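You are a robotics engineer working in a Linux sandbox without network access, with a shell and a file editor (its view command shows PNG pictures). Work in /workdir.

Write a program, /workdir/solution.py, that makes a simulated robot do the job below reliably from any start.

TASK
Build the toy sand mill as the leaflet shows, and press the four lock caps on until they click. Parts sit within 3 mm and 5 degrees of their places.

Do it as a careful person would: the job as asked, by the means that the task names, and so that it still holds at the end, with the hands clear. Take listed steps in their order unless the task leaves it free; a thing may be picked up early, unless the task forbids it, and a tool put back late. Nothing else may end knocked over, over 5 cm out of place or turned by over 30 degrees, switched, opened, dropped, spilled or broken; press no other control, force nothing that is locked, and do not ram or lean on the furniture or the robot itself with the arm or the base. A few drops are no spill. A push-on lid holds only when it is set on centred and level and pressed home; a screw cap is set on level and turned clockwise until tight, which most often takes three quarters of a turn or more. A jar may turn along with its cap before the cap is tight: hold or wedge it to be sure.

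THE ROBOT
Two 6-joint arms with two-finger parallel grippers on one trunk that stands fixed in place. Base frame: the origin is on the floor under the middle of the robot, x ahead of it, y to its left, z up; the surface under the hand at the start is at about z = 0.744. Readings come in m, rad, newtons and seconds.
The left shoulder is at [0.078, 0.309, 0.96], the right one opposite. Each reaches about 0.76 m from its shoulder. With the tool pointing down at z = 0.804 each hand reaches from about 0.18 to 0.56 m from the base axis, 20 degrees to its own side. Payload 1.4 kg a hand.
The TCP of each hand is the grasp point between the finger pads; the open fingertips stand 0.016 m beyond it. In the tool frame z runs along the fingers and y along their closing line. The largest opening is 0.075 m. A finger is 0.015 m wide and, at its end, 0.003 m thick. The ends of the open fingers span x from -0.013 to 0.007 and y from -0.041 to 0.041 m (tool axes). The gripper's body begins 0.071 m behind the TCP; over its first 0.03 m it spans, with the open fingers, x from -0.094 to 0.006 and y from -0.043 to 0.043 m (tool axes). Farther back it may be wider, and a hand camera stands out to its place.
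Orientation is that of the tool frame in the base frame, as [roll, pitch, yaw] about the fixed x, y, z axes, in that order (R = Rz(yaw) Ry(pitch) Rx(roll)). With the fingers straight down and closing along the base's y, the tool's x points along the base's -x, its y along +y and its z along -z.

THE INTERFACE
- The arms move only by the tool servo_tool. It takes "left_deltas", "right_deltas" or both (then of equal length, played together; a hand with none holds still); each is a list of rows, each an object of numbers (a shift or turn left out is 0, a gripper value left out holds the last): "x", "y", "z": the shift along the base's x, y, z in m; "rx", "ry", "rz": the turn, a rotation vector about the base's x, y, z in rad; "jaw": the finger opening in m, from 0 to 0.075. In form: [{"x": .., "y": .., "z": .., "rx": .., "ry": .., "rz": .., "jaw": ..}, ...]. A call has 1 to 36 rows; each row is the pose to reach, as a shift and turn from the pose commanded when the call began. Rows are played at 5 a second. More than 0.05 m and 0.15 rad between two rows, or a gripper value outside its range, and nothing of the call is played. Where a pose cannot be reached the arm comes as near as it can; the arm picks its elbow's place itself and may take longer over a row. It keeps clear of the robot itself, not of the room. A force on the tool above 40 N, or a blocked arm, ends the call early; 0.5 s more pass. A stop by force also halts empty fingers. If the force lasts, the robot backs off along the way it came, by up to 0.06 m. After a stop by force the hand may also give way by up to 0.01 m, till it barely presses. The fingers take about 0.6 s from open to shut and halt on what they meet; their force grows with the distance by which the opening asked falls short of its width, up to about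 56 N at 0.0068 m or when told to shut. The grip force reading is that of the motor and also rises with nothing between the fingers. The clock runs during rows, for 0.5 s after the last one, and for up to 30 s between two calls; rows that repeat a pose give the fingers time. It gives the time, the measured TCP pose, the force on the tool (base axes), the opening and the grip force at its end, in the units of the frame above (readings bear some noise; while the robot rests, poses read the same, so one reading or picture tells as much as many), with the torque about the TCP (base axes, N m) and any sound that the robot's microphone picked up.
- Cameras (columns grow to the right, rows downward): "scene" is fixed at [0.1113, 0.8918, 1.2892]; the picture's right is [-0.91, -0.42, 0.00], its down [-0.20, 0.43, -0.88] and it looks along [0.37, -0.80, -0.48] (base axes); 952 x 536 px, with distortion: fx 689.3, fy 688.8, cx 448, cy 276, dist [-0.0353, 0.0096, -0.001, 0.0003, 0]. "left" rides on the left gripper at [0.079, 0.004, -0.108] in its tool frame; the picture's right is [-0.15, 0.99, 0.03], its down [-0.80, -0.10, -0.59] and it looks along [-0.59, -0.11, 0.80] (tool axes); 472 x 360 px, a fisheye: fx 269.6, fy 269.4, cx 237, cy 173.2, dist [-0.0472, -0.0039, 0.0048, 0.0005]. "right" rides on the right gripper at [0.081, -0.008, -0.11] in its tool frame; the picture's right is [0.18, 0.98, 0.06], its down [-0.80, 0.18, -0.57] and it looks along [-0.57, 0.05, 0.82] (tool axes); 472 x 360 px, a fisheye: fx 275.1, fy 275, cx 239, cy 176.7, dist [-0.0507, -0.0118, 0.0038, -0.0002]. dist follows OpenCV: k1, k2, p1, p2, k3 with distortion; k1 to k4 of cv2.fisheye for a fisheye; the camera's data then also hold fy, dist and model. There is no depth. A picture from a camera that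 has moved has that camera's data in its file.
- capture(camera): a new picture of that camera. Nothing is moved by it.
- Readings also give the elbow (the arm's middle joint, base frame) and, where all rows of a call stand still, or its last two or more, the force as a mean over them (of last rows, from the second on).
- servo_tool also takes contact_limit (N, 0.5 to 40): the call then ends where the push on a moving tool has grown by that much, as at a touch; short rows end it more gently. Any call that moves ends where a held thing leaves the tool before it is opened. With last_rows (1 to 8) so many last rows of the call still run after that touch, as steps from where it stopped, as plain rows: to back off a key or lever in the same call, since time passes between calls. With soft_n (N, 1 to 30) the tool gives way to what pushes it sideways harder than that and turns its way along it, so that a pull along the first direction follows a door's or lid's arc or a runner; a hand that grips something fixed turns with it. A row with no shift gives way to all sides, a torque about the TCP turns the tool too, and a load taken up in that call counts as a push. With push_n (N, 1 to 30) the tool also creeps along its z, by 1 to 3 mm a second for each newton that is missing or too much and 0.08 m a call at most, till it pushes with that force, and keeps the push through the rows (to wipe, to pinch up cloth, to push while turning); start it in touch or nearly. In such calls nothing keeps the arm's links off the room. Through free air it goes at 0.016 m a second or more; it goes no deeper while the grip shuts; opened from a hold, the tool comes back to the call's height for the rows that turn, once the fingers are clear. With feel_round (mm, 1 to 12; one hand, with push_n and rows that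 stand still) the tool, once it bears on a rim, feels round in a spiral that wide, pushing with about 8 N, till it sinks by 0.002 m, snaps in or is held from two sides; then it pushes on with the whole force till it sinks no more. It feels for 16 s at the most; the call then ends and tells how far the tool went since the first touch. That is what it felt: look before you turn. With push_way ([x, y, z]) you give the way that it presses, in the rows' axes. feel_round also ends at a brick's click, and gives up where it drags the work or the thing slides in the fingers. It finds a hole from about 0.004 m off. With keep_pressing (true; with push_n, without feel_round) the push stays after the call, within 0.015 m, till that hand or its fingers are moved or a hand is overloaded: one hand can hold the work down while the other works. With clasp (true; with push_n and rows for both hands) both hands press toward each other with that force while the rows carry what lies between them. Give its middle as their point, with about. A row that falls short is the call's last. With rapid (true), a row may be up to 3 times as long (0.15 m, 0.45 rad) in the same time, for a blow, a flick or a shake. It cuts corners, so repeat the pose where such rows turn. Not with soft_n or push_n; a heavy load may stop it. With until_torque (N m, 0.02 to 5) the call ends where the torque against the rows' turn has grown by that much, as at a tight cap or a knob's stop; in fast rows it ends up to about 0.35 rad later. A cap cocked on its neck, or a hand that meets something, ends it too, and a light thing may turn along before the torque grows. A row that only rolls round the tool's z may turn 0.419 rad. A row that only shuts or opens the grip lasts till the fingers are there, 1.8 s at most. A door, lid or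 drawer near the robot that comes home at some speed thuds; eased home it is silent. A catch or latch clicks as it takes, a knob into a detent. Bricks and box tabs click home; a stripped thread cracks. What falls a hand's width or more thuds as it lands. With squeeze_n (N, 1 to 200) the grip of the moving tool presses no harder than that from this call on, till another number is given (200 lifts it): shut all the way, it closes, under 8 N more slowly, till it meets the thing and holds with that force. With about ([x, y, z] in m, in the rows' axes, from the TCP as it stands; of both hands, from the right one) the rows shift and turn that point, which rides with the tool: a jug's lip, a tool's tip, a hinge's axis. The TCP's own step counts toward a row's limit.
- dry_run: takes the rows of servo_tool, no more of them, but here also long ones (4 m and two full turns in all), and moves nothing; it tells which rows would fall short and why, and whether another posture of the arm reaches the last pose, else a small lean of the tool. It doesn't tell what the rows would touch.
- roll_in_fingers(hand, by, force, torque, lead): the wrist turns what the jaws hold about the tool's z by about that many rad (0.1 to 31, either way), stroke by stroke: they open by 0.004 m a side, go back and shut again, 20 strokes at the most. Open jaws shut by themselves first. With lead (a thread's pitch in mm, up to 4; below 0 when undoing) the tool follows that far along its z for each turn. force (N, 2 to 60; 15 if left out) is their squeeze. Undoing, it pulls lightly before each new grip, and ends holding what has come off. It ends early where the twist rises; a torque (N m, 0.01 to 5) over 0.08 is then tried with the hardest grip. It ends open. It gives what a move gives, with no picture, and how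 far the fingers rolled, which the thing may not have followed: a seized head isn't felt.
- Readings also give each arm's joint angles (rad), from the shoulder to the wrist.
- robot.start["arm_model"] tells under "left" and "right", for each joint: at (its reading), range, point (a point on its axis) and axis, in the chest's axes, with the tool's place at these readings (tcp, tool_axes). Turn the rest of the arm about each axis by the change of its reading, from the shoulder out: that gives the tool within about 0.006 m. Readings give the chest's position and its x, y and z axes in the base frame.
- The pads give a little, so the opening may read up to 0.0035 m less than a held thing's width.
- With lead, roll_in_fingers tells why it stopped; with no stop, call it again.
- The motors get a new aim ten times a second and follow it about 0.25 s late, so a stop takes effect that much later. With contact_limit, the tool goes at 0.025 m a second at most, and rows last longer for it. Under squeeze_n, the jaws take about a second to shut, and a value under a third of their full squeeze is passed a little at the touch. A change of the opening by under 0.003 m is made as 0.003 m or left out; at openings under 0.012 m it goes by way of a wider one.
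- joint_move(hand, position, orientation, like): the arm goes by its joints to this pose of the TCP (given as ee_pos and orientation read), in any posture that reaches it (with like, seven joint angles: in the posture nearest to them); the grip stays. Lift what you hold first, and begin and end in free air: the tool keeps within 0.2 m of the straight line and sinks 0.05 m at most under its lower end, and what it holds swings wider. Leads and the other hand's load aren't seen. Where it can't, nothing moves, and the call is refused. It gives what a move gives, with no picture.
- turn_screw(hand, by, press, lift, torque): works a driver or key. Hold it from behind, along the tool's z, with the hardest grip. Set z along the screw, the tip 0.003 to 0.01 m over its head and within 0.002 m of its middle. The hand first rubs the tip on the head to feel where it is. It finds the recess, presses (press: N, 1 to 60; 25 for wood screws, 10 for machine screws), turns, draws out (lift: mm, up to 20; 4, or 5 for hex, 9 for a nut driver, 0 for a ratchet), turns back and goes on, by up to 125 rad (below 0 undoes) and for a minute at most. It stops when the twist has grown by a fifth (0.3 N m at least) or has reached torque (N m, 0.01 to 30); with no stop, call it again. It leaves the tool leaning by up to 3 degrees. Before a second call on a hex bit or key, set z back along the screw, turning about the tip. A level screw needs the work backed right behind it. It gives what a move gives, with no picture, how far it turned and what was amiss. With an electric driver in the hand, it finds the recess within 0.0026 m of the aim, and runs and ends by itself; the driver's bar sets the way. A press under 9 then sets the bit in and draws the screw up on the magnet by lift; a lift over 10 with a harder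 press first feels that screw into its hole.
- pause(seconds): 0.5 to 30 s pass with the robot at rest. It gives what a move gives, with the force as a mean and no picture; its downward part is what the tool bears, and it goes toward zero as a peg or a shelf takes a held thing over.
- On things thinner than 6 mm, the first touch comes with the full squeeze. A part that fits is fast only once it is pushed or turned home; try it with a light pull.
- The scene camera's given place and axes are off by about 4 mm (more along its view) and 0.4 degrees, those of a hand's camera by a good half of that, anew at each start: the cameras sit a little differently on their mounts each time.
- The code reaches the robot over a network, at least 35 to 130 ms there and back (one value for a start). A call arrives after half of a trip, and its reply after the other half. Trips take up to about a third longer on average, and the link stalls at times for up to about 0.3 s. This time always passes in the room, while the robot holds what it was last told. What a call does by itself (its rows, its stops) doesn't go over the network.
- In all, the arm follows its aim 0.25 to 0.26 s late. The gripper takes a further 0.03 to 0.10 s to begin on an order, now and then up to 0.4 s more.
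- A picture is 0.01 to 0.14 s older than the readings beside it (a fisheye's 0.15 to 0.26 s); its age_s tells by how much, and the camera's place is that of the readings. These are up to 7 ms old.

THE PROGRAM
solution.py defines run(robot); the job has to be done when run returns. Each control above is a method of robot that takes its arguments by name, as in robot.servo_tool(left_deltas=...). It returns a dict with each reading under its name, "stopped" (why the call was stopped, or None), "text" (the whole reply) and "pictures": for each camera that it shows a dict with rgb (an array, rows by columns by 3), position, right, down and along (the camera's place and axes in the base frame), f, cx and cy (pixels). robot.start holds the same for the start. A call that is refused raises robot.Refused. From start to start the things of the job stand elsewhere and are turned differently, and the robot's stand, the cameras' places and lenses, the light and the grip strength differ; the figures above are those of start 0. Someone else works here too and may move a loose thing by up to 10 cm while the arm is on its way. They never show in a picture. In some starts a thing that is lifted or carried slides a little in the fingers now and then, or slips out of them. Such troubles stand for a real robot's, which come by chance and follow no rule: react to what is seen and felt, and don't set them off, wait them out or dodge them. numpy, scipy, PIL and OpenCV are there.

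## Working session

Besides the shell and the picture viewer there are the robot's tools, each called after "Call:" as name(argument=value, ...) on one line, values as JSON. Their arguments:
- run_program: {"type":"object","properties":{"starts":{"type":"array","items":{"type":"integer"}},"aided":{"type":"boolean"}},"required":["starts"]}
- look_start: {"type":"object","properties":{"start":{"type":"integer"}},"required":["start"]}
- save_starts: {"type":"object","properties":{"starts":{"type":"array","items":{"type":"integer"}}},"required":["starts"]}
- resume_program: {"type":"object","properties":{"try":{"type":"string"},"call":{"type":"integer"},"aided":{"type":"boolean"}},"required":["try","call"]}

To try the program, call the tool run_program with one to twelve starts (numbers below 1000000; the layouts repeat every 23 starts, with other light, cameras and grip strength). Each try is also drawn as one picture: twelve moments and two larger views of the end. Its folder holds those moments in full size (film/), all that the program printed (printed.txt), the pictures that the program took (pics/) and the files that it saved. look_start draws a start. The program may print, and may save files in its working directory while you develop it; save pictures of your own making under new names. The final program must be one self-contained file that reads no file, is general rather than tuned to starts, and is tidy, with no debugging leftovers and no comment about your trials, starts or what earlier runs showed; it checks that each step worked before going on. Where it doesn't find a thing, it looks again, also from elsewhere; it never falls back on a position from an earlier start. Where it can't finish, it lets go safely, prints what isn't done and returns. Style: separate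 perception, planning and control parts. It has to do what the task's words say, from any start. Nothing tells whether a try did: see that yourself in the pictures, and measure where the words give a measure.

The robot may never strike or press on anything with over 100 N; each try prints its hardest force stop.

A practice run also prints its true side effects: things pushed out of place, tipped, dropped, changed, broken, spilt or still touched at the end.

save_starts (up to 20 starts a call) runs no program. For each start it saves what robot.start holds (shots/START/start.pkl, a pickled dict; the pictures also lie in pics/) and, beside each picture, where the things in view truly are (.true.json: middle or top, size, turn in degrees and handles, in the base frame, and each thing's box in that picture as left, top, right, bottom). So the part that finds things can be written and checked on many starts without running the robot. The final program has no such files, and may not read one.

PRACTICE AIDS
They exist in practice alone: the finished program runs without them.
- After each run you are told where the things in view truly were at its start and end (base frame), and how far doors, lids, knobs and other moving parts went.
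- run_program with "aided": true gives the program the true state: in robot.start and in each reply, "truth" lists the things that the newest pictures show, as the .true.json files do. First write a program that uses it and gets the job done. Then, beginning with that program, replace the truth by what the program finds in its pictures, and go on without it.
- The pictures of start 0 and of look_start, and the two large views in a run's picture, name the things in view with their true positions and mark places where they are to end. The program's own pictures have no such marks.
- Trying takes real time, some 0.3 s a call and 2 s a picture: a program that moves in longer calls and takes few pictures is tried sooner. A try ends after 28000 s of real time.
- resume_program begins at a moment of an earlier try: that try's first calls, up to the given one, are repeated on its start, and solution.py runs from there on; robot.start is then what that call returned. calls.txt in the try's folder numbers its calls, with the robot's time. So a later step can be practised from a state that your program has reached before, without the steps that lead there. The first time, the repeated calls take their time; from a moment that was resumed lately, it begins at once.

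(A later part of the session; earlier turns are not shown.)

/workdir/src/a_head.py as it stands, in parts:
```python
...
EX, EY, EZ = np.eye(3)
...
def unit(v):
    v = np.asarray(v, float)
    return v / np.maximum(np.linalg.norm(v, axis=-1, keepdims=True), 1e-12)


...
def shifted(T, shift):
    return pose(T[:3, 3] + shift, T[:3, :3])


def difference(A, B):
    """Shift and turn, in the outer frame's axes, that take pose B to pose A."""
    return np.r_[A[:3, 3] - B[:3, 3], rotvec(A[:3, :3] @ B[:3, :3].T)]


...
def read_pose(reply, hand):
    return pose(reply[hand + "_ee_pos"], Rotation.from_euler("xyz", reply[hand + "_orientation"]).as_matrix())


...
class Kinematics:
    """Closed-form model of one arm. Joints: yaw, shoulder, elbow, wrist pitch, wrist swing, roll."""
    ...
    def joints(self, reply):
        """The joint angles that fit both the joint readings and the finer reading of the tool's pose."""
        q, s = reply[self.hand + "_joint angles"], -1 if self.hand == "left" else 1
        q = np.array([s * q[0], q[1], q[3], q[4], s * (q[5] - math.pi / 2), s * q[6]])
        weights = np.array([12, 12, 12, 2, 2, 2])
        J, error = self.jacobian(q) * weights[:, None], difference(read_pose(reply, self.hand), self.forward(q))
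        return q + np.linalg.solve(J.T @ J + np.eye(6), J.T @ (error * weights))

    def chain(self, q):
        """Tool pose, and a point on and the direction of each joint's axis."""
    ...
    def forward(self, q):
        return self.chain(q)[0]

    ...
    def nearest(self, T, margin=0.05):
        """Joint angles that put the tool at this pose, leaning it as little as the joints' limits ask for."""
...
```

```bash
cd /workdir && cp bak/solution_probe_sync.py solution.py && sed -n 385,402p runs/035_start178/calls.txt | cut -c1-260; ls runs | tail -30; cat src/e_plan.py
```

```text
385 724.0 s servo_tool
386 725.1 s servo_tool
387 727.5 s servo_tool
388 727.6 s capture
389 727.6 s capture
390 735.7 s servo_tool
391 735.8 s capture
392 738.5 s servo_tool
393 738.6 s capture
394 741.0 s servo_tool
395 743.2 s servo_tool
396 745.4 s servo_tool
397 747.8 s servo_tool
398 750.4 s servo_tool
399 753.0 s servo_tool
400 759.1 s servo_tool
401 761.8 s servo_tool
402 765.1 s servo_tool
034_start166
034_start167
034_start168
034_start169
034_start170
034_start171
034_start172
034_start173
034_start174
034_start175
034_start176
034_start177
035_start178
035_start179
035_start180
035_start181
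035_start182
035_start183
035_start184
035_start185
035_start186
035_start187
035_start188
036_start178
037_start178
038_start178
039_start178
040_start156
040_start162
041_start189


# ======================================================================================
# Planning: where the parts belong
# ======================================================================================

class Seat:
    """A part's place in the mill: its spot over the base (mm), and the points of other seats that carry it."""

    ENTRY = {"short": PIN_HEIGHT, "tall": PIN_HEIGHT, "big": 14.0, "small": 14.0, "deck": PIN_HEIGHT + DECK_SINK,
             "cap": PIN_HEIGHT - DECK_THICKNESS, "hopper": COLLAR_TOP - DECK_THICKNESS,
             "sieve": HOPPER_HEIGHT - LEDGE_HEIGHT}
    # Sideways, in height and in angle. Wheels are seen less well, and sit either home or far off.
    TOLERANCES, WHEEL_TOLERANCES = (0.003, 0.003, 0.07), (0.0045, 0.004, 0.07)

    def __init__(self, kind, spot, anchors):
        self.kind, self.spot, self.anchors, self.part = kind, np.array(spot, float), anchors, None
        self.entry = self.ENTRY.get(kind, 0) * MM

    def nominal(self, world):
        return world.where(world.base) @ pose(self.spot * MM * world.scale)

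    def actual(self, world):
        """The pose that fits the carrying parts as they really stand."""
        T, size = self.nominal(world), MM * world.scale
        if any(seat.part is None for seat, _ in self.anchors):
            return T
        wanted = np.array([(x, y, self.spot[2]) - self.spot for _, (x, y) in self.anchors]) * size
        found = np.array([apply(inverse(T) @ world.where(seat.part), point + (self.spot - seat.spot) * size)
                          for (seat, _), point in zip(self.anchors, wanted)])
        a, b = wanted - wanted.mean(0), found - found.mean(0)
        turn = rot(EZ * math.atan2(np.cross(a, b)[:, 2].sum(), (a * b).sum() + 1e-9))
        return T @ pose(found.mean(0) - turn @ wanted.mean(0), turn)

    def centring(self, world):
        """The shift that takes a part with play in this seat half way back to the mill's middle."""
        return (inverse(self.actual(world)) @ self.nominal(world))[:3, 3] * [0.5, 0.5, 0]

    def offset(self, world, part):
        """How far a part is from this seat: sideways, in height and in angle, leaving out turns that don't matter."""
        T = inverse(self.actual(world)) @ world.where(part)
        axes = [1] if self.kind in WHEELS else [2] if self.kind in ROUND else [0, 1, 2]
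        return np.array([np.linalg.norm(T[:2, 3]), abs(T[2, 3]), math.acos(min(np.abs(np.diag(T)[axes]).min(), 1))])

    def holds(self, world, part):
        return bool(np.all(self.offset(world, part)
                           < (self.WHEEL_TOLERANCES if self.kind in WHEELS else self.TOLERANCES)))

    def fill(self, part):
        self.part, part.built = part, True


def leaflet(base):
    """The seats in the order of the leaflet's steps."""
    ground = Seat("base", (0, 0, 0), [])
    ground.part = base
    seats, below, z = [], {1: ground, -1: ground}, PLATE_HEIGHT
    for frame, wheel in zip(FRAMES, WHEELS):
        below = {j: Seat(frame, (0, j * PIN_Y, z), [(below[j], (i * PIN_X, j * PIN_Y)) for i in (1, -1)]) for j in below}
        axle = Seat(wheel, (0, 0, z + BAR_TOP[frame] + AXLE_RADIUS), [(below[j], (0, j * PIN_Y)) for j in below])
        seats += [below[1], below[-1], axle]
        z += POST_HEIGHT[frame]
    pins = [(below[j], (i * PIN_X, j * PIN_Y)) for i, j in CORNERS]
    deck = Seat("deck", (0, 0, z - DECK_SINK), pins)
    caps = [Seat("cap", (x, y, z + DECK_THICKNESS), [(frame, (x, y))]) for frame, (x, y) in pins]
    hopper = Seat("hopper", (0, 0, z + DECK_THICKNESS + 1.2), [(deck, (0, 0))])
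    return seats + [deck] + caps + [hopper, Seat("sieve", hopper.spot + LEDGE_HEIGHT * EZ, [(hopper, (0, 0))])]


# ======================================================================================
# Planning: room to move
# ======================================================================================

TRAVEL_ROOM = 0.022


class Obstacles:
    """The table, the beam that carries the arms and some parts at given poses, as points."""

    FAR = 0.03
    BEAM = MM * np.array([(x, y, z) for y in range(-BEAM_HALF, BEAM_HALF + 1, 10)
                          for x, z in [(BEAM_FRONT, z) for z in range(BEAM_FOOT, BEAM_TOP, 20)]
                          + [(x, BEAM_TOP) for x in range(BEAM_FRONT, 50, -20)]])

    def __init__(self, world, scene):
        self.world, self.table = world, world.table_height
        self.points = np.vstack([self.BEAM] + [apply(T, part.shape.skin * world.scale) for part, T in scene])
        self.tree = cKDTree(self.points)

    def distance(self, shape, T, scale=1.0):
        near = self.tree.query_ball_point(apply(T, shape.centre * scale), shape.radius * scale + self.FAR)
        local = apply(inverse(T), self.points[near]) / scale
        local = local[((local > shape.low - self.FAR) & (local < shape.high + self.FAR)).all(1)]
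        return min(shape.distance(local).min() * scale, self.FAR) if len(local) else self.FAR

    def height(self, shape, T, scale=1.0):
        return (shape.corners @ T[2, :3]).min() * scale + T[2, 3] - self.table

    def finger_room(self, tool, opening):
        return min(self.distance(SHAPES["finger+"], tool @ pose(EY * opening / 2)),
                   self.distance(SHAPES["finger-"], tool @ pose(-EY * opening / 2)))

    def finger_height(self, tool, opening):
        return min(self.height(SHAPES["finger+"], tool @ pose(EY * opening / 2)),
                   self.height(SHAPES["finger-"], tool @ pose(-EY * opening / 2)))

    def room(self, hand, tool, opening, q=None):
        """The least distance between the arm and the obstacles; its bulky bodies count as 4 mm nearer."""
        arm = self.world.arms[hand]
        q = arm.true_joints(tool) if q is None else q
        carry = tool @ inverse(arm.kin.forward(q))
        bodies = [("palm", tool), ("bracket", tool)] + [(kind, carry @ T) for kind, T in arm.kin.limbs(q)[1:]]
        bulk = min(min(self.distance(SHAPES[kind], T) - 0.004, self.height(SHAPES[kind], T)) for kind, T in bodies)
        return min(bulk, self.finger_room(tool, opening))


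def joint_line(a, b, step=0.07):
    return list(np.linspace(a, b, int(np.abs((b - a) * [1, 1, 1, 0.7, 0.6, 0.5]).max() / step) + 2)[1:])


def route(world, hand, goal, opening):
    """Joint angles along a way to the goal's joint angles: up, across and down, as low as is safe.
    With a load, the way up slopes toward the goal where there is room."""
    arm, start = world.arms[hand], world.postures[hand].joints
    obstacles = Obstacles(world, [(part, T) for part, T in world.scene() if part.holder != hand])
    load = [(part.shape, part.node.guess().T) for part in world.known() if part.holder == hand]

    def room(q):
        tool = arm.tool(q).T
        rooms = [obstacles.room(hand, tool, opening, q), tool[2, 3] - (0.02 if load else 0.11) - obstacles.table]
        for shape, T in load:
            rooms += [obstacles.distance(shape, tool @ T, world.scale), obstacles.height(shape, tool @ T, world.scale)]
        return min(rooms)

    def rise(q, height):
        way, T = [q], arm.kin.forward(q)
        while T[2, 3] < height - 0.01:
            T = shifted(T, 0.02 * EZ)
            way.append(arm.kin.nearest(T))
        return way

    options = []
    lowest = min(arm.kin.forward(q)[2, 3] for q in (start, goal))
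    for height in np.arange(lowest, max(lowest, obstacles.table + 0.36) + 0.01, 0.04):
        up, down = rise(start, height), rise(goal, height)[::-1]
        across = joint_line(up[-1], down[0])
        options.append((min(room(q) for q in [up[-1]] + across), up, across, down))
        if options[-1][0] > TRAVEL_ROOM:
            break
    _, up, across, down = max(options, key=lambda option: option[0])
    for i, j in itertools.product(range(0, len(up) - 2, 2), range(len(across) - 1, 0, -3)) if load else ():
        slope = joint_line(up[i], across[j])
        if all(room(q) > TRAVEL_ROOM for q in slope[:1] + slope[::-1]):
            return up[1:i + 1] + slope + across[j + 1:] + down[1:]
    return up[1:] + across + down[1:]


def viewpoints(world, spot, distance, parked, openly):
    """Up to two hands with tool poses from which their cameras see a spot from near by and from different sides,
    and if it is to be seen openly, rather with nothing in between."""
    obstacles, views = Obstacles(world, world.scene()), []
    for hand, swing, tilt, extra in itertools.product(HANDS, (-0.9, -0.45, 0, 0.45, 0.9), (-0.3, 0, 0.25, 0.5, 0.75),
                                                      (0, 0.05, 0.12, 0.22)):
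        arm = world.arms[hand]
        x, y, _ = spot - arm.kin.origin
        turn = rot(EZ * (math.atan2(y, x) + swing)) @ rot(EY * (math.pi - tilt))
        T = pose(spot - turn @ [-0.03, 0, distance + extra], turn)
        if (T[0, 3] > 0.2 and T[2, 3] > obstacles.table + min(distance, 0.12) and arm.slack(T) > 0.15
                and obstacles.room(hand, T, WIDEST) > 0.024):
            sight = np.linspace(spot, (T @ arm.mount.guess().T)[:3, 3], 60)[8:]
            blocked = openly and obstacles.tree.query(sight)[0].min() < 0.008
            views.append((6 * extra + abs(tilt - 0.3) + 0.5 * (hand in parked) + 2 * blocked,
                          hand, T, turn @ [-0.4, 0, 0.9]))
    pairs = itertools.combinations(views, 2)
    return [view[1:3] for view in min(pairs, key=lambda p: p[0][0] + p[1][0] + p[0][3] @ p[1][3], default=views)]


# ======================================================================================
# Planning: how to hold a part, and where to take it
# ======================================================================================

PICK_SLACK, RELEASE_SLACK, WIDEST, PAD_GIVE = 0.02, 0.011, 0.075, 0.001
TILTS = np.radians([-45, -37, -30, -22, -12, 0, 10, 20, 30, 38, 45, 50, 55, 60, 64, 68, 72, 76, 80])
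Handle = collections.namedtuple("Handle", "point axis is_round width overlap cost skews room",
                                defaults=[(0,), PICK_SLACK])
Move = collections.namedtuple("Move", "cost part hand hold goal action")


class Hold(collections.namedtuple("Hold", "T width cost way seated room", defaults=[PICK_SLACK])):
    """The tool's pose in a part's frame before and after the fingers shut, the side that it comes from, and the
    room for opening them. Without a width, the shut fingers only hook the part."""

    def opening(self, slack):
        return min(self.width + min(slack, self.room), WIDEST) if self.width else 0.0


def handles(kind, up):
    """Places to grip, in mm. The fingertips go past the point by the overlap."""
    if kind == "base":
        for i, j in CORNERS:
            yield Handle((i * PIN_X, j * PIN_Y, PLATE_HEIGHT + 7), EZ, True, 2 * PIN_RADIUS, 4.5, 0)
    elif kind in FRAMES:
        depth, room = (7, 0.014) if kind == "short" and up[2] < 0.9 else (12, PICK_SLACK)
        yield Handle((0, 0, BAR_TOP[kind] - 6), EY, False, 9.5, 11, 0)
        for side in (1, -1):
            yield Handle((side * PIN_X, 0, POST_HEIGHT[kind] - depth), EZ, True, 2 * POST_RADIUS, 7, 2, room=room)
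            yield Handle((side * PIN_X, 0, POST_HEIGHT[kind] + 7), EZ, True, 2 * PIN_RADIUS, 5.5, 12)
            if up[2] < 0.9:
                yield Handle((side * PIN_X, 0, depth + 3), EZ, True, 2 * POST_RADIUS, 7, 4, room=room)
    elif kind in WHEELS:
        yield Handle((0, 0, 0), EY, False, 2 * DRUM_HALF, -5 - DRUM_RADIUS[kind] / 4, 0)
        for side in (1, -1):
            yield Handle((0, side * 38, 0), EY, True, 2 * AXLE_RADIUS, 8, 8, (0, 0.4, -0.4))
    elif kind == "hopper":
        yield Handle((0, 0, SPOUT_HEIGHT / 2), EZ, True, 2 * SPOUT_RADIUS, 4, 3)
        for way in level(unit(circle(1, 24)), 0):
            yield Handle((HOPPER_RADIUS - 1) * way + HOPPER_HEIGHT * EZ, way, False, HOPPER_WALL, 4.2, 0)
    elif kind == "sieve":
        yield Handle((0, 0, 15), EZ, True, 2 * KNOB_RADIUS, 8.5, 0)
        yield Handle((0, 0, 1), EZ, True, 2 * SIEVE_RADIUS, 8, 3)
    elif kind == "cap":
        yield Handle((0, 0, 8), EZ, True, 2 * CAP_RADIUS, 5.7, 0)
        yield Handle((0, 0, CAP_HEIGHT / 2), EZ, False, CAP_HEIGHT, 6.5, 3)
    else:
        yield Handle((0, 0, COLLAR_TOP - 4), EZ, True, 2 * COLLAR_RADIUS, 8.5, 0)


def tool_turn(line, up, tilt):
    """Tool axes with this closing line, tilted about it from pointing down; and that downward direction."""
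    down = unit(line * (up @ line) - up)
    back, cos, sin = skew(line) @ down, math.cos(tilt), math.sin(tilt)
    return np.array([cos * back + sin * down, line, cos * down - sin * back]).T, down


def holds(kind, up, scale):
    """Ways to hold a part with a level closing line; up is given in the part's frame."""
    found = []
    for point, axis, is_round, width, overlap, cost, skews, room in handles(kind, up):
        if not is_round:
            lines = [axis, -axis] if abs(axis @ up) < 0.4 else []
        elif abs(axis @ up) > 0.9:
            lines = [rot(axis * k * math.pi / 12) @ EX for k in range(24)]
        else:
            lines = [unit(np.cross(axis, up)) * side for side in (1, -1)]
        point, way = np.array(point) * scale * MM, EZ if width == HOPPER_WALL else up
        for line, tilt in itertools.product(lines, TILTS):
            R, down = tool_turn(line, way, tilt)
            sink = overlap - 6 * math.cos(tilt) - TIP_HALF * abs(math.sin(tilt))
            tip = overlap * R[:, 2] if overlap < 0 else 6 * R[:, 2] + sink * down
            T = pose((tip - TIP_LENGTH * R[:, 2]) * MM, R)
            hold = Hold(pose(point) @ T, width * MM * scale, cost, way, pose(point) @ T, room)
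            found += [hold._replace(T=pose(point, rot(up * angle)) @ T, cost=cost + 15 * abs(angle)) for angle in skews]
    return found


def hooks(kind, up, away, scale):
    """Ways to lay the flank of the shut fingers over an edge of a low part, with the tips pointing this way."""
    if up[2] > 0.9:
        edges = {"cap": [((CAP_HEIGHT - 4) * EZ + (CAP_RADIUS - 4) * away, 4)],
                 "sieve": [((KNOB_TOP - 1.5) * EZ + (KNOB_RADIUS - 1.5) * away, 1.5)],
                 "deck": [(COLLAR_TOP * EZ - (COLLAR_RADIUS - 2.5) * away, 0)]}.get(kind, [])
    elif kind in FRAMES:
        edges = [(np.array([x, 0, z]), POST_RADIUS) for x in (PIN_X, -PIN_X) for z in (8, POST_HEIGHT[kind] - 8)]
< truncated lines 312-380 >
...45):
                if room > 0.002:
                    room = min(room, self.others.room(hand, shifted(tool, lift * EZ), opening))
            self.rooms[key] = room
        room = self.rooms[key]
        return (max(0.01 - room, 0) / 0.004) ** 2 if room > 0.002 else np.inf

    def best_holds(self, hands, options, places, count):
        """Each hand's cheapest holds that work at all places, as (cost, hand, hold, which alternative pose).
        A place is (its alternative poses, finger slack, weight)."""
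        tools = [poses[:, None] @ np.reshape([hold.T for hold in options], (-1, 4, 4)) for poses, _, _ in places]
        best = []
        for hand in hands:
            found = []
            bound = sum(self.effort(hand, t, weight) + weight * np.array([hold.cost for hold in options])
                        for t, (_, _, weight) in zip(tools, places))
            for variant, index in zip(*np.unravel_index(np.argsort(bound, axis=None), bound.shape)):
                cost = bound[variant, index]
                if cost >= (found[-1][0] if len(found) == count else np.inf):
                    break
                for poses, slack, _ in places:
                    if cost < np.inf:
                        cost += self.squeeze(hand, options[index], poses[variant % len(poses)], slack)
                if cost < np.inf:
                    found = sorted(found + [(cost, hand, options[index], variant)], key=lambda f: f[0])[:count]
            best += found
        return sorted(best, key=lambda f: f[0])

    def picks(self, count, options=None, places=()):
        """The best holds where the part is that also work at some further places."""
        options = self.options if options is None else options
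        if self.part.holder not in HANDS:
            places = [(self.T[None], PICK_SLACK, 0.3), *places]
        return self.best_holds(self.hands, options, places, count) if places else [(0, self.hands[0], options[0], 0)]

    def endings(self, T):
        """The best holds for fitting the part at this pose."""
        options = [hold for hold in holds(self.part.kind, EZ, self.world.scale) if hold.cost < 5]
        return self.best_holds(HANDS, options, [(T[None], RELEASE_SLACK, 1.0)], 4)

    def to_seat(self, T, spots, regrip):
        """The first move of the cheapest way to this pose: straight there, or by a new grip on the way."""
        goals, options = T @ symmetries(self.part.kind), [hold for hold in self.options if hold.cost < 5]
        moves = [Move(cost + 99 * regrip, self.part, hand, hold, goals[variant], "fit")
                 for cost, hand, hold, variant in self.picks(1, options, [(goals, RELEASE_SLACK, 1.0)])]
        if not moves or moves[0].cost > self.RELAY_COST + 0.5:
            moves.append(self.relay(self.picks(4), self.endings(T), spots))
        return cheapest(moves)

    def right(self, spots):
        """A move that stands a fallen part up, tips it a step toward that, or lays it where that can be done."""
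        now, moves = self.resting(self.T[:3, :3]), []
        for lean, rest, usable in self.tippings(now):
            starts = self.picks(8, usable)
            move = self.relay(starts, self.sequels(rest), spots, rest) if starts else None
            moves.append(move and move._replace(cost=move.cost + 2.4 * lean))
        lay = lambda endings: self.relay(self.picks(4), endings, spots, now)
        return cheapest(moves) or lay(self.sequels(now)) or lay(None)

    def tippings(self, T):
        """The leans that the part can be tipped to from this pose, each with its pose on the table and the holds
        that allow it. A cap is let go just above the table, which the fingertips would meet first."""
        kind, up = self.part.kind, T[2, :3]
        natural = unit(up * [1, 0, 1]) if kind in WHEELS else EZ
        axes = level(circle(1, 12), 0) if up @ natural < -0.99 else [np.cross(up, natural)]
        leans, options = np.radians(self.RIGHTING.get(kind, (0,))), holds(kind, up, self.world.scale)
        for axis, lean in itertools.product(axes, leans[leans < lean_of(kind, T) - 0.3]):
            rest = shifted(self.resting(turning(natural, EZ) @ rot(unit(axis) * lean)), 0.003 * (kind == "cap") * EZ)
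            yield lean, rest, [hold for hold in options
                               if self.clears_table(rest @ hold.seated, hold) and self.fits(hold)]

    def sequels(self, rest):
        """Endings that tip the part further once it has settled from this pose; None if it settles upright."""
        kind, lean = self.part.kind, lean_of(self.part.kind, rest)
        stable = min(LEANS[kind], key=lambda other: abs(other - lean))
        if not stable:
            return None
        settled = self.resting(rot(unit(np.cross(EZ, rest[:3, 2])) * (stable - lean) * (kind in ROUND)) @ rest[:3, :3])
        onward = {id(hold): hold for _, goal, usable in self.tippings(settled) for hold in usable
                  if self.clears_table(settled @ hold.T, hold) and (goal @ hold.T)[2, 2] < -0.3}
        return [(hold.cost, hand, hold._replace(T=inverse(rest) @ settled @ hold.T), 0)
                for hold in onward.values() for hand in HANDS]

    def drag(self):
        """A move that draws a part which is too far for a grip toward the arm."""
        moves = []
        for hand, swing in itertools.product(HANDS, (-0.45, -0.2, 0, 0.2, 0.45)):
            away = rot(EZ * swing) @ unit((self.T[:3, 3] - self.world.arms[hand].kin.origin) * [1, 1, 0])
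            options = hooks(self.part.kind, self.T[2, :3], away @ self.T[:3, :3], self.world.scale)
            moves.append(self.slide(shifted(self.T, -self.DRAG * away), options, [hand]))
        return cheapest(moves)

    def slide(self, goal, options, hands):
        if self.others.distance(self.part.shape, goal, self.world.scale) < 0.008:
            return None
        places = [(self.T[None], PICK_SLACK, 0.3), (goal[None], RELEASE_SLACK, 0.3)]
        return cheapest(Move(cost, self.part, hand, hold, goal, "slide")
                        for cost, hand, hold, _ in self.best_holds(hands, options, places, 1))

    def clears_table(self, tool, hold):
        heights = [self.others.height(SHAPES[kind], tool) for kind in ("palm", "bracket")]
        return abs(tool[2, 1]) < 0.35 and min(heights + [self.others.finger_height(tool, hold.width)]) > 0.001

    def relay(self, starts, endings, spots, rest=None):
        """The cheapest move, if any, that takes the part by one of the starts and sets it down, upright or resting
        like this, where one of the endings (None: any hold) can be taken."""
        stands, crowding = self.stands(spots, self.resting(np.eye(3)) if rest is None else rest)
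        if not starts or not len(stands) or endings == []:
            return None
        turns = symmetries(self.part.kind)[::3 if self.part.kind in ROUND else 1] if rest is None else [np.eye(4)]
        legs = [(RELEASE_SLACK, [(cost, hand, hold._replace(T=hold.seated)) for cost, hand, hold, _ in starts]),
                (PICK_SLACK, [(cost, hand, hold._replace(T=T @ hold.T)) for cost, hand, hold, _ in endings or []
                              for T in turns])][:2 if endings else 1]
        costs = [np.array([cost + self.effort(hand, stands @ hold.T, 0.3) for cost, hand, hold in choices])
                 for _, choices in legs]
        bound, best = self.RELAY_COST + crowding + sum(leg.min(0) for leg in costs), None
        for index in np.argsort(bound)[:150]:
            cost, chosen = bound[index], [leg[:, index].argmin() for leg in costs]
            if cost >= (best.cost if best else np.inf):
                break
            for (slack, choices), choice in zip(legs, chosen):
                cost += self.squeeze(*choices[choice][1:], stands[index], slack)
            best = cheapest([best, Move(cost, self.part, *starts[chosen[0]][1:3], stands[index], "relay")])
        return best

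    def resting(self, turn):
        """The pose in which the part, turned like this, touches the table with its middle over the origin."""
        shape, scale = self.part.shape, self.world.scale
        x, y, _ = turn @ shape.centre * scale
        return pose([-x, -y, self.world.table_height - (shape.corners @ turn[2]).min() * scale], turn)

    def stands(self, spots, rest):
        """Poses in which the part could be set on the table, and the cost of their nearness to other things and
        to where the table may end."""
        radius = np.hypot(*apply(rest, self.part.shape.corners * self.world.scale).T[:2]).max()
        gaps = cKDTree(self.others.points[:, :2]).query(spots[:, :2])[0] - radius
        outside = np.maximum(radius - spots[:, 3], 0)
        usable = (gaps > 0.012) & (outside < 0.1) & (spots[:, 2] > radius + 0.3 * outside)
        spots, gaps, outside = spots[usable, :2], gaps[usable], outside[usable]
        to_mill = np.linalg.norm(spots - self.world.where(self.world.base)[:2, 3], axis=1)
        crowding = (np.maximum(0.045 - gaps, 0) * 20 + np.maximum(0.16 + radius - to_mill, 0) * 10
                    + to_mill + 150 * outside)
        yaws = np.array([pose(turn=rot(EZ * yaw)) @ rest for yaw in np.radians(np.arange(0, 360, 20))])
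        stands = np.tile(yaws, (len(spots), 1, 1, 1))
        stands[..., :2, 3] += spots[:, None]
        return stands.reshape(-1, 4, 4), np.repeat(crowding, len(yaws))


def cheapest(moves):
    return min((move for move in moves if move and move.cost < np.inf), key=lambda move: move.cost, default=None)


class Foreman:
    """Chooses the next move: what has to be done ahead for later steps first, then the leaflet's next step."""

    BASE_SHIFT, BASE_TURN, TOO_HARD = 0.035, math.radians(22), 3.6

    def __init__(self, world, seats, spots):
        self.world, self.seats, self.spots = world, seats, spots
        self.helped, self.base_origin = collections.Counter(), None

    def next_move(self, seat, regrip):
        """Of the parts for a seat, those that have fallen or lie on the mill come first: they may be in the way."""
        world, scene = self.world, self.world.scene()
        held = [part for part, _ in scene if part.holder in HANDS]
        move = None if held else self.base_move() or self.early_move()
        planners = [Planner(world, part, scene) for part in held or self.loose()
                    if part.kind == seat.kind and self.helped[part] < 12]
        for group in ([planner for planner in planners if planner.astray], planners):
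            move = move or cheapest(planner.to_seat(seat.actual(world), self.spots, regrip) if held or planner.upright
                                    else planner.right(self.spots) for planner in group)
        if move is not None:
            self.helped[move.part] += move.action != "fit"
        return move

    def loose(self):
        return [part for part in self.world.known() if not part.built]

    def future(self, base):
        """The steps to come with the base at this pose: each one's part, goal and the mill as it stands by then."""
        world, loose = self.world, self.loose()
        carry = base @ inverse(world.where(world.base))
        mill = [(part, carry @ T) for part, T in world.scene() if part.built]
        for seat in self.seats:
            part = next((part for part in loose if part.kind == seat.kind), None)
            if seat.part is None and part is not None:
                loose.remove(part)
                yield part, carry @ seat.nominal(world), mill
                mill = mill + [(part, carry @ seat.nominal(world))]

    def base_move(self):
        """Slide the bare base a little if some seat is hard or impossible to reach."""
        world, base = self.world, self.world.base
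        if any(part.holder is base for part in world.known()) or self.helped[base] >= 3:
            return None

        def hardest(T):
            return max(min([ending[0] for ending in Planner(world, part, mill).endings(goal)], default=99)
                       for part, goal, mill in self.future(T))

        origin = self.base_origin = world.where(base) if self.base_origin is None else self.base_origin
        now, planner, moves = hardest(world.where(base)), Planner(world, base, world.scene()), []
        for hand, share, turn in itertools.product(HANDS, (1, 0), (-1, 0, 1)) if now > self.TOO_HARD else ():
            way = unit((world.arms[hand].kin.origin - origin[:3, 3]) * [1, 1, 0])
            goal = moved(origin, np.r_[way * share * self.BASE_SHIFT, EZ * turn * self.BASE_TURN])
            move = planner.slide(goal, planner.options, HANDS)
            moves.append(move and move._replace(cost=hardest(goal) + 0.1 * move.cost))
        return cheapest(move for move in moves if move and move.cost < now - 1)

    def early_move(self):
        """Fetch a part that couldn't be taken when its turn comes."""
        steps = list(self.future(self.world.where(self.world.base)))
        for index, (part, _, mill) in enumerate(steps):
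            waiting = [(other, self.world.where(other)) for other, _, _ in steps[index:] if other.kind != part.kind]
            if not Planner(self.world, part, mill + waiting).picks(1):
                move = self.fetch(part, steps, self.spots, 2)
                if move is not None and self.helped[move.part] < 8:
                    return move
        return None

    def fetch(self, part, steps, spots, depth):
        """Bring a part to a handy place, or else take away something that is in the way of that."""
        world, scene = self.world, self.world.scene()
        goal, mill = next((goal, mill) for other, goal, mill in steps if other is part)
        planner, alone = Planner(world, part, scene), Planner(world, part, steps[0][2])
        if planner.picks(1):
            if not planner.upright:
                return planner.right(spots)
            return Planner(world, part, scene + mill).relay(
                planner.picks(4), Planner(world, part, mill).endings(goal), spots)
        wish = cheapest(Move(cost, part, hand, hold, alone.T, "relay") for cost, hand, hold, _ in alone.picks(1))
        if wish is None and planner.drag():
            return planner.drag()
        wish = wish or alone.drag()
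        if wish is None or not depth:
            return None
        lane = np.linspace(alone.T[:2, 3], world.arms[wish.hand].kin.origin[:2], 30)[:12]
        spots = spots[cKDTree(lane).query(spots[:, :2])[0] > 0.12]
        for other, _, _ in steps:
            obstacle = Obstacles(world, [(other, world.where(other))])
            room = min(min(obstacle.room(wish.hand, shifted(T @ wish.hold.T, 0.004 * EZ), wish.hold.opening(PICK_SLACK)),
                           obstacle.distance(part.shape, T, world.scale) - 0.006) for T in (alone.T, wish.goal))
            move = self.fetch(other, steps, spots, depth - 1) if other is not part and room <= 0.002 else None
            if move is not None:
                return move
        return None
```

Call:
resume_program(try="035_start178", call=395)

```text
start 178: the program crashed; ended at 743 s after 0 calls; force stops 0; side effects: none; picture: runs/042_start178/film.png
truly, at the start (base frame, m): mill base middle [0.476, 0.057, 0.761], turned -162.0 degrees; short side frame middle [0.65, 0.143, 0.782], turned -3.0 degrees; short side frame middle [0.632, 0.206, 0.782], turned 12.0 degrees; big paddle wheel middle [0.476, -0.134, 0.782], turned 117.0 degrees; tall side frame middle [0.441, 0.264, 0.796], turned -118.0 degrees; tall side frame middle [0.623, 0.317, 0.796], turned -48.0 degrees; small paddle wheel middle [0.544, 0.447, 0.773], turned -26.0 degrees; top deck middle [0.666, 0.009, 0.759], turned -43.0 degrees; sand hopper middle [0.649, -0.235, 0.775], turned 5.0 degrees; hopper sieve middle [0.4, -0.371, 0.76], turned -68.0 degrees; lock cap middle [0.371, -0.245, 0.756], turned 31.0 degrees; lock cap middle [0.456, -0.229, 0.756], turned 177.0 degrees; lock cap middle [0.529, -0.391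, 0.756], turned 65.0 degrees; lock cap middle [0.759, -0.116, 0.756], turned 163.0 degrees
truly, at the end (base frame, m): mill base middle [0.475, 0.057, 0.761], turned -162.0 degrees; short side frame middle [0.485, 0.025, 0.793], turned 19.0 degrees; short side frame middle [0.464, 0.089, 0.793], turned 19.0 degrees; big paddle wheel middle [0.475, 0.057, 0.8], turned -162.0 degrees; tall side frame middle [0.485, 0.025, 0.862], turned -161.0 degrees; small paddle wheel middle [0.475, 0.058, 0.865], turned 19.0 degrees; top deck middle [0.475, 0.057, 0.905], turned 19.0 degrees; sand hopper middle [0.649, -0.235, 0.775], turned 5.0 degrees; hopper sieve middle [0.4, -0.371, 0.76], turned -68.0 degrees; lock cap middle [0.716, -0.132, 0.756], turned 162.0 degrees; leaflet middle [0.874, 0.016, 0.881], turned -82.0 degrees
Traceback (most recent call last):
  File "solution.py", line 2836, in run
    rig = Rig(robot); K=Kinematics
  File "solution.py", line 2254, in __init__
    self.robot, self.world, self.clicks = robot, World(robot.start), 0
                                                 ~~~~~^^^^^^^^^^^^^
  File "solution.py", line 878, in __init__
    self.scene_camera = Node(self, stated["scene"], [0.005] * 3 + [0.008] * 3)
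                                   ~~~~~~^^^^^^^^^
KeyError: 'scene'
```

```bash
cd /workdir && sed -n 308,382p src/e_plan.py; cat > src/x_sync.py <<'E'
def run(robot):
    np.set_printoptions(precision=1,suppress=True,linewidth=200)
    st=robot.start
    print([k for k in st])
    kin=Kinematics('right',st)
    q=kin.joints(st);print(q*1000, st['right_force'])
    def jm(q):
        T=kin.forward(q);s=1
        try:
            r=robot.joint_move(hand='right',position=T[:3,3].tolist(),orientation=Rotation.from_matrix(T[:3,:3]).as_euler('xyz').tolist(),like=[float(x) for x in(s*q[0],q[1],0,q[2],q[3],s*q[4]+math.pi/2,s*q[5])])
        except robot.Refused as e:
            print('refused',e);return
        print(' jm',r['time'],r['stopped'],q*1000,kin.joints(r)*1000,r['right_force'],[l for l in r['text'].split('\n') if not l.startswith(('left','right_','right joints','chest','time'))])
        return r
    r=jm(kin.nearest(shifted(kin.forward(q),.04*EZ),.15))
    r=robot.servo_tool(right_deltas=[dict(x=-.01*i,z=.01*i) for i in (1,2,3,3)])
    print(kin.joints(r)*1000,r['text'])
E
cat src/a_head.py src/x_sync.py > solution.py
```

```text
        cost = (np.maximum(0.35 - slack, 0) / 0.2) ** 2 + weight * ((tilt - 20) / 22) ** 2 + 0.1 * q[..., 5] ** 2
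        cost += 0.5 * q[..., 4] ** 2 + 2 * np.maximum(q[..., 2] - 2.3, 0) + 0.4 * np.maximum(1.3 - q[..., 2], 0)
        cost += (0.2 + weight) * (np.maximum(1.05 - q[..., 2], 0) / 0.3) ** 2 + 5 * np.maximum(0.7 - q[..., 2], 0)
        for T in self.part.mishaps[hand]:
            cost += 1.5 * np.exp(-(np.square(tools - T) / np.square([0.5, 0.5, 0.5, 0.08])).sum((-1, -2)))
        return np.where(slack > 0.06, cost, np.inf)

    def fits(self, hold):
        """Whether the gripper is clear of the part itself."""
        key = hold.seated.tobytes()
        if key not in self.fitting:
            fingers = not hold.width or all(self.own.finger_room(hold.seated, hold.opening(gap)) > room
                                            for gap, room in ((0.005, 0.0002), (0.011, 0.0014)))
            self.fitting[key] = fingers and self.own.distance(SHAPES["palm"], hold.seated) > 0.002
        return self.fitting[key]

    def squeeze(self, hand, hold, place, slack):
        """The cost of how narrow it is around the arm with this hold on the part at this pose."""
        tool, opening = place @ hold.T, hold.opening(slack)
        if not self.fits(hold) or self.others.finger_height(tool, opening) < 0.001:
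            return np.inf
        key = (hand, slack, (tool.round(4) + 0.0).tobytes())
        if key not in self.rooms:
            room = np.inf
            for lift in (0.004, 0.022, 0.045):
                if room > 0.002:
                    room = min(room, self.others.room(hand, shifted(tool, lift * EZ), opening))
            self.rooms[key] = room
        room = self.rooms[key]
        return (max(0.01 - room, 0) / 0.004) ** 2 if room > 0.002 else np.inf

    def best_holds(self, hands, options, places, count):
        """Each hand's cheapest holds that work at all places, as (cost, hand, hold, which alternative pose).
        A place is (its alternative poses, finger slack, weight)."""
        tools = [poses[:, None] @ np.reshape([hold.T for hold in options], (-1, 4, 4)) for poses, _, _ in places]
        best = []
        for hand in hands:
            found = []
            bound = sum(self.effort(hand, t, weight) + weight * np.array([hold.cost for hold in options])
                        for t, (_, _, weight) in zip(tools, places))
            for variant, index in zip(*np.unravel_index(np.argsort(bound, axis=None), bound.shape)):
                cost = bound[variant, index]
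                if cost >= (found[-1][0] if len(found) == count else np.inf):
                    break
                for poses, slack, _ in places:
                    if cost < np.inf:
                        cost += self.squeeze(hand, options[index], poses[variant % len(poses)], slack)
                if cost < np.inf:
                    found = sorted(found + [(cost, hand, options[index], variant)], key=lambda f: f[0])[:count]
            best += found
        return sorted(best, key=lambda f: f[0])

    def picks(self, count, options=None, places=()):
        """The best holds where the part is that also work at some further places."""
        options = self.options if options is None else options
        if self.part.holder not in HANDS:
            places = [(self.T[None], PICK_SLACK, 0.3), *places]
        return self.best_holds(self.hands, options, places, count) if places else [(0, self.hands[0], options[0], 0)]

    def endings(self, T):
        """The best holds for fitting the part at this pose."""
        options = [hold for hold in holds(self.part.kind, EZ, self.world.scale) if hold.cost < 5]
        return self.best_holds(HANDS, options, [(T[None], RELEASE_SLACK, 1.0)], 4)

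    def to_seat(self, T, spots, regrip):
        """The first move of the cheapest way to this pose: straight there, or by a new grip on the way."""
        goals, options = T @ symmetries(self.part.kind), [hold for hold in self.options if hold.cost < 5]
        moves = [Move(cost + 99 * regrip, self.part, hand, hold, goals[variant], "fit")
                 for cost, hand, hold, variant in self.picks(1, options, [(goals, RELEASE_SLACK, 1.0)])]
        if not moves or moves[0].cost > self.RELAY_COST + 0.5:
            moves.append(self.relay(self.picks(4), self.endings(T), spots))
        return cheapest(moves)

    def right(self, spots):
        """A move that stands a fallen part up, tips it a step toward that, or lays it where that can be done."""
```

Call:
resume_program(try="035_start178", call=395)

```text
start 178: the program ran to its end; ended at 746 s after 2 calls; force stops 0; side effects: none; picture: runs/043_start178/film.png
truly, at the start (base frame, m): mill base middle [0.476, 0.057, 0.761], turned -162.0 degrees; short side frame middle [0.65, 0.143, 0.782], turned -3.0 degrees; short side frame middle [0.632, 0.206, 0.782], turned 12.0 degrees; big paddle wheel middle [0.476, -0.134, 0.782], turned 117.0 degrees; tall side frame middle [0.441, 0.264, 0.796], turned -118.0 degrees; tall side frame middle [0.623, 0.317, 0.796], turned -48.0 degrees; small paddle wheel middle [0.544, 0.447, 0.773], turned -26.0 degrees; top deck middle [0.666, 0.009, 0.759], turned -43.0 degrees; sand hopper middle [0.649, -0.235, 0.775], turned 5.0 degrees; hopper sieve middle [0.4, -0.371, 0.76], turned -68.0 degrees; lock cap middle [0.371, -0.245, 0.756], turned 31.0 degrees; lock cap middle [0.456, -0.229, 0.756], turned 177.0 degrees; lock cap middle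 [0.529, -0.391, 0.756], turned 65.0 degrees; lock cap middle [0.759, -0.116, 0.756], turned 163.0 degrees
truly, at the end (base frame, m): mill base middle [0.475, 0.057, 0.761], turned -162.0 degrees; short side frame middle [0.485, 0.025, 0.793], turned 19.0 degrees; short side frame middle [0.464, 0.089, 0.793], turned 19.0 degrees; big paddle wheel middle [0.475, 0.057, 0.8], turned -162.0 degrees; tall side frame middle [0.485, 0.025, 0.862], turned -161.0 degrees; small paddle wheel middle [0.475, 0.058, 0.865], turned 19.0 degrees; top deck middle [0.475, 0.057, 0.905], turned 19.0 degrees; sand hopper middle [0.649, -0.235, 0.775], turned 5.0 degrees; hopper sieve middle [0.4, -0.371, 0.76], turned -68.0 degrees; lock cap middle [0.521, 0.037, 0.909], turned -172.0 degrees; lock cap middle [0.449, 0.013, 0.909], turned 46.0 degrees; lock cap middle [0.716, -0.132, 0.756], turned 162.0 degrees; leaflet middle [0.874, 0.016, 0.881], turned -82.0 degrees
['stopped', 'text', 'time', 'left_ee_pos', 'left_orientation', 'left_force', 'left_moment', 'left_finger_gap', 'left_grip_force', 'left_joint angles', 'left_elbow', 'right_ee_pos', 'right_orientation', 'right_force', 'right_moment', 'right_finger_gap', 'right_grip_force', 'right_joint angles', 'right_elbow', "right joints allow a turn about the tool's z of", 'chest position', 'chest axes', 'pictures', 'arm_model']
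[ 272.8 1637.4   83.9  630.8   81.1   54.3] [5.1, 0.6, 5.2]
 jm 744.2 None [ 272.9 1355.3  515.1  456.7   81.4   54.1] [ 273.  1630.3   82.5  660.5   82.3   55.7] [6.9, 2.0, -0.9] []
[ 275.7 1588.5   82.   790.    83.    56.6] time: 745.5
left_ee_pos: [0.0177, 0.4806, 1.0487]
left_orientation: [-3.14, 0.251, -1.348]
left_force: [1.0, 1.8, 1.6]
left_moment: [-0.01, 0.05, 0.04]
left_finger_gap: 0.0747
left_grip_force: 0.0
left_joint angles: [-1.803, -0.346, 0.0, 1.817, 1.419, 1.567, -0.009]
left_elbow: [0.0759, 0.232, 1.208]
right_ee_pos: [0.6893, -0.1337, 0.7765]
right_orientation: [-3.105, 0.684, -2.939]
right_force: [5.8, 1.8, -1.2]
right_moment: [-0.02, -0.04, 0.03]
right_finger_gap: 0.0374
right_grip_force: 0.0
right_joint angles: [0.276, 1.588, 0.0, 0.082, 0.791, 1.655, 0.056]
right_elbow: [0.333, -0.223, 0.9551]
right joints allow a turn about the tool's z of: [1.92, -2.094]
chest position: [-0.0003, 0.0001, 0.96]
chest axes: [[1.0, 0.0, 0.0], [0.0, 1.0, 0.0], [0.0, 0.0, 1.0]]
```

```bash
cd /workdir && cat > src/x_sync.py <<'E'
def run(robot):
    np.set_printoptions(precision=1,suppress=True,linewidth=200)
    st=robot.start
    print(st['arm_model']['right']['range'])
    print(st['text'].split('\n')[-3:], st['stopped'])
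    kin=Kinematics('right',st)
    q=kin.joints(st);print(q*1000, st['right_force'],st['right_ee_pos'])
    def show(tag,r):
        print(tag,r['time'],r['stopped'],kin.joints(r)*1000,r['right_ee_pos'],r['right_force'],[l for l in r['text'].split('\n') if not l.startswith(('left','right_','right joints','chest','time'))])
    def jm(q):
        T=kin.forward(q);s=1
        print('aim',q*1000,T[:3,3]*1000)
        try:
            r=robot.joint_move(hand='right',position=T[:3,3].tolist(),orientation=Rotation.from_matrix(T[:3,:3]).as_euler('xyz').tolist(),like=[float(x) for x in(s*q[0],q[1],0,q[2],q[3],s*q[4]+math.pi/2,s*q[5])])
        except robot.Refused as e:
            print('refused',e);return
        show('jm',r)
        return r
    r=jm(kin.nearest(shifted(kin.forward(q),.04*EZ),.15))
    show('pause',robot.pause(seconds=1.5))
    r=jm(kin.nearest(shifted(kin.forward(q),.10*EZ),.15))
    show('pause',robot.pause(seconds=1.5))
    r=jm(kin.nearest(shifted(kin.forward(q),.12*EZ-.05*EX),.7))
    show('pause',robot.pause(seconds=1.5))
    r=robot.servo_tool(right_deltas=[dict(x=-.01*i,z=.01*i) for i in (1,2,3,3)])
    show('servo',r)
E
cat src/a_head.py src/x_sync.py > solution.py
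```

```text
(no output)
```

Call:
resume_program(try="035_start178", call=395)

```text
start 178: the program ran to its end; ended at 754 s after 7 calls; force stops 0; side effects: none; picture: runs/044_start178/film.png
truly, at the start (base frame, m): mill base middle [0.476, 0.057, 0.761], turned -162.0 degrees; short side frame middle [0.65, 0.143, 0.782], turned -3.0 degrees; short side frame middle [0.632, 0.206, 0.782], turned 12.0 degrees; big paddle wheel middle [0.476, -0.134, 0.782], turned 117.0 degrees; tall side frame middle [0.441, 0.264, 0.796], turned -118.0 degrees; tall side frame middle [0.623, 0.317, 0.796], turned -48.0 degrees; small paddle wheel middle [0.544, 0.447, 0.773], turned -26.0 degrees; top deck middle [0.666, 0.009, 0.759], turned -43.0 degrees; sand hopper middle [0.649, -0.235, 0.775], turned 5.0 degrees; hopper sieve middle [0.4, -0.371, 0.76], turned -68.0 degrees; lock cap middle [0.371, -0.245, 0.756], turned 31.0 degrees; lock cap middle [0.456, -0.229, 0.756], turned 177.0 degrees; lock cap middle [0.529, -0.391, 0.756], turned 65.0 degrees; lock cap middle [0.759, -0.116, 0.756], turned 163.0 degrees
truly, at the end (base frame, m): mill base middle [0.475, 0.057, 0.761], turned -162.0 degrees; short side frame middle [0.485, 0.025, 0.793], turned 19.0 degrees; short side frame middle [0.464, 0.089, 0.793], turned 19.0 degrees; big paddle wheel middle [0.475, 0.057, 0.8], turned -162.0 degrees; tall side frame middle [0.464, 0.089, 0.862], turned -161.0 degrees; tall side frame middle [0.485, 0.025, 0.862], turned -161.0 degrees; small paddle wheel middle [0.475, 0.058, 0.865], turned 19.0 degrees; top deck middle [0.475, 0.057, 0.905], turned 19.0 degrees; sand hopper middle [0.649, -0.235, 0.775], turned 5.0 degrees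; hopper sieve middle [0.4, -0.371, 0.76], turned -68.0 degrees; lock cap middle [0.5, 0.102, 0.909], turned 113.0 degrees; lock cap middle [0.521, 0.037, 0.909], turned -172.0 degrees; lock cap middle [0.449, 0.013, 0.909], turned 46.0 degrees; lock cap middle [0.716, -0.132, 0.756], turned 162.0 degrees; leaflet middle [0.874, 0.016, 0.881], turned -82.0 degrees
[[-2.58309, 3.01942], [-1.53589, 2.05949], [0.0, 0.0], [0.03491, 3.05433], [-1.53589, 1.53589], [0.03491, 3.10669], [-2.05949, 2.05949]]
["right joints allow a turn about the tool's z of: [1.92, -2.094]", 'chest position: [-0.0005, 0.0001, 0.96]', 'chest axes: [[1.0, 0.0, 0.0002], [0.0, 1.0, 0.0], [-0.0002, 0.0, 1.0]]'] None
[ 272.8 1637.4   83.9  630.8   81.1   54.3] [5.1, 0.6, 5.2] [0.7123, -0.129, 0.7648]
aim [ 272.9 1355.3  515.1  456.7   81.4   54.1] [ 712.2 -129.   804.8]
jm 744.2 None [ 273.  1630.3   82.5  660.5   82.3   55.7] [0.708, -0.1302, 0.7659] [6.9, 2.0, -0.9] []
pause 746.2 None [ 272.7 1629.2   82.6  665.9   81.4   55.8] [0.707, -0.1305, 0.7659] [6.1, 1.9, -0.9] []
aim [ 273.  1248.   515.   526.1   82.    53.7] [ 712.2 -129.   864.8]
jm 747.0 None [ 272.1 1522.    79.9  755.5   82.1   55.7] [0.7073, -0.131, 0.8243] [6.7, 1.6, 0.2] []
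pause 749.1 None [ 272.4 1509.1   79.5  764.2   82.5   55.6] [0.7072, -0.1309, 0.8316] [6.4, 1.6, 0.2] []
aim [ 298.   916.7 1060.4  333.6   99.6   71.5] [ 662.2 -129.   884.8]
jm 750.5 None [ 283.3 1477.2   78.4  877.6   86.3   57.6] [0.6871, -0.1297, 0.8376] [4.5, 1.4, -1.0] []
pause 752.6 None [ 283.2 1477.3   78.4  879.    86.1   57.6] [0.6869, -0.1298, 0.8374] [4.6, 0.8, -1.6] []
servo 754.4 stopped in row 4 (right hand): the arm was blocked; the commanded pose is now the measured one [ 282.1 1469.9   99.   869.7   85.1   57. ] [0.6867, -0.1305, 0.8356] [3.0, 1.0, 1.6] ['stops so far: 1', 'stopped in row 4 (right hand): the arm was blocked; the commanded pose is now the measured one']
```

```bash
cd /workdir && cat > src/x_sync.py <<'E'
def run(robot):
    np.set_printoptions(precision=1,suppress=True,linewidth=200)
    st=robot.start
    kin=Kinematics('right',st)
    q=kin.joints(st);print(q*1000, st['right_force'],st['right_ee_pos'])
    S={}
    def show(tag,r):
        S['q']=kin.joints(r)
        if r['stopped']: S['c']=read_pose(r,'right')
        print(tag,r['time'],kin.joints(r)*1000,r['right_ee_pos'],r['right_force'],[l for l in r['text'].split('\n') if not l.startswith(('left','right_','right joints','chest','time'))])
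    def jm(q):
        T=kin.forward(q);s=1
        S['c']=T
        show('jm',robot.joint_move(hand='right',position=T[:3,3].tolist(),orientation=Rotation.from_matrix(T[:3,:3]).as_euler('xyz').tolist(),like=[float(x) for x in(s*q[0],q[1],0,q[2],q[3],s*q[4]+math.pi/2,s*q[5])]))
    def play(tag,Ts):
        rows=[dict(zip(("x", "y", "z", "rx", "ry", "rz"), difference(T, S['c']).tolist())) for T in Ts]
        S['c']=Ts[-1]
        show(tag,robot.servo_tool(right_deltas=rows))
    B=np.array([0,-.49,1,-.51,0,0])
    q0=q+B*(.24-q[2])-np.array([0,.15,0,0,0,0])
    jm(q0+B*.2)
    T0=kin.forward(q0);_,P,_=kin.chain(q0);out=unit(P[3]-P[1])
    for d in (0,.001,.002,.003,.005,.008,.012):
        for k in range(2):
            play('out %.3f'%d,[shifted(T0,out*d)]*3)
        play('back',[shifted(T0,out*x) for x in np.linspace(d,-.005,8)])
        if S['q'][2]>.3:break
    play('in',[shifted(T0,out*x) for x in np.linspace(-.005,-.03,5)])
E
cat src/a_head.py src/x_sync.py > solution.py
```

```text
(no output)
```

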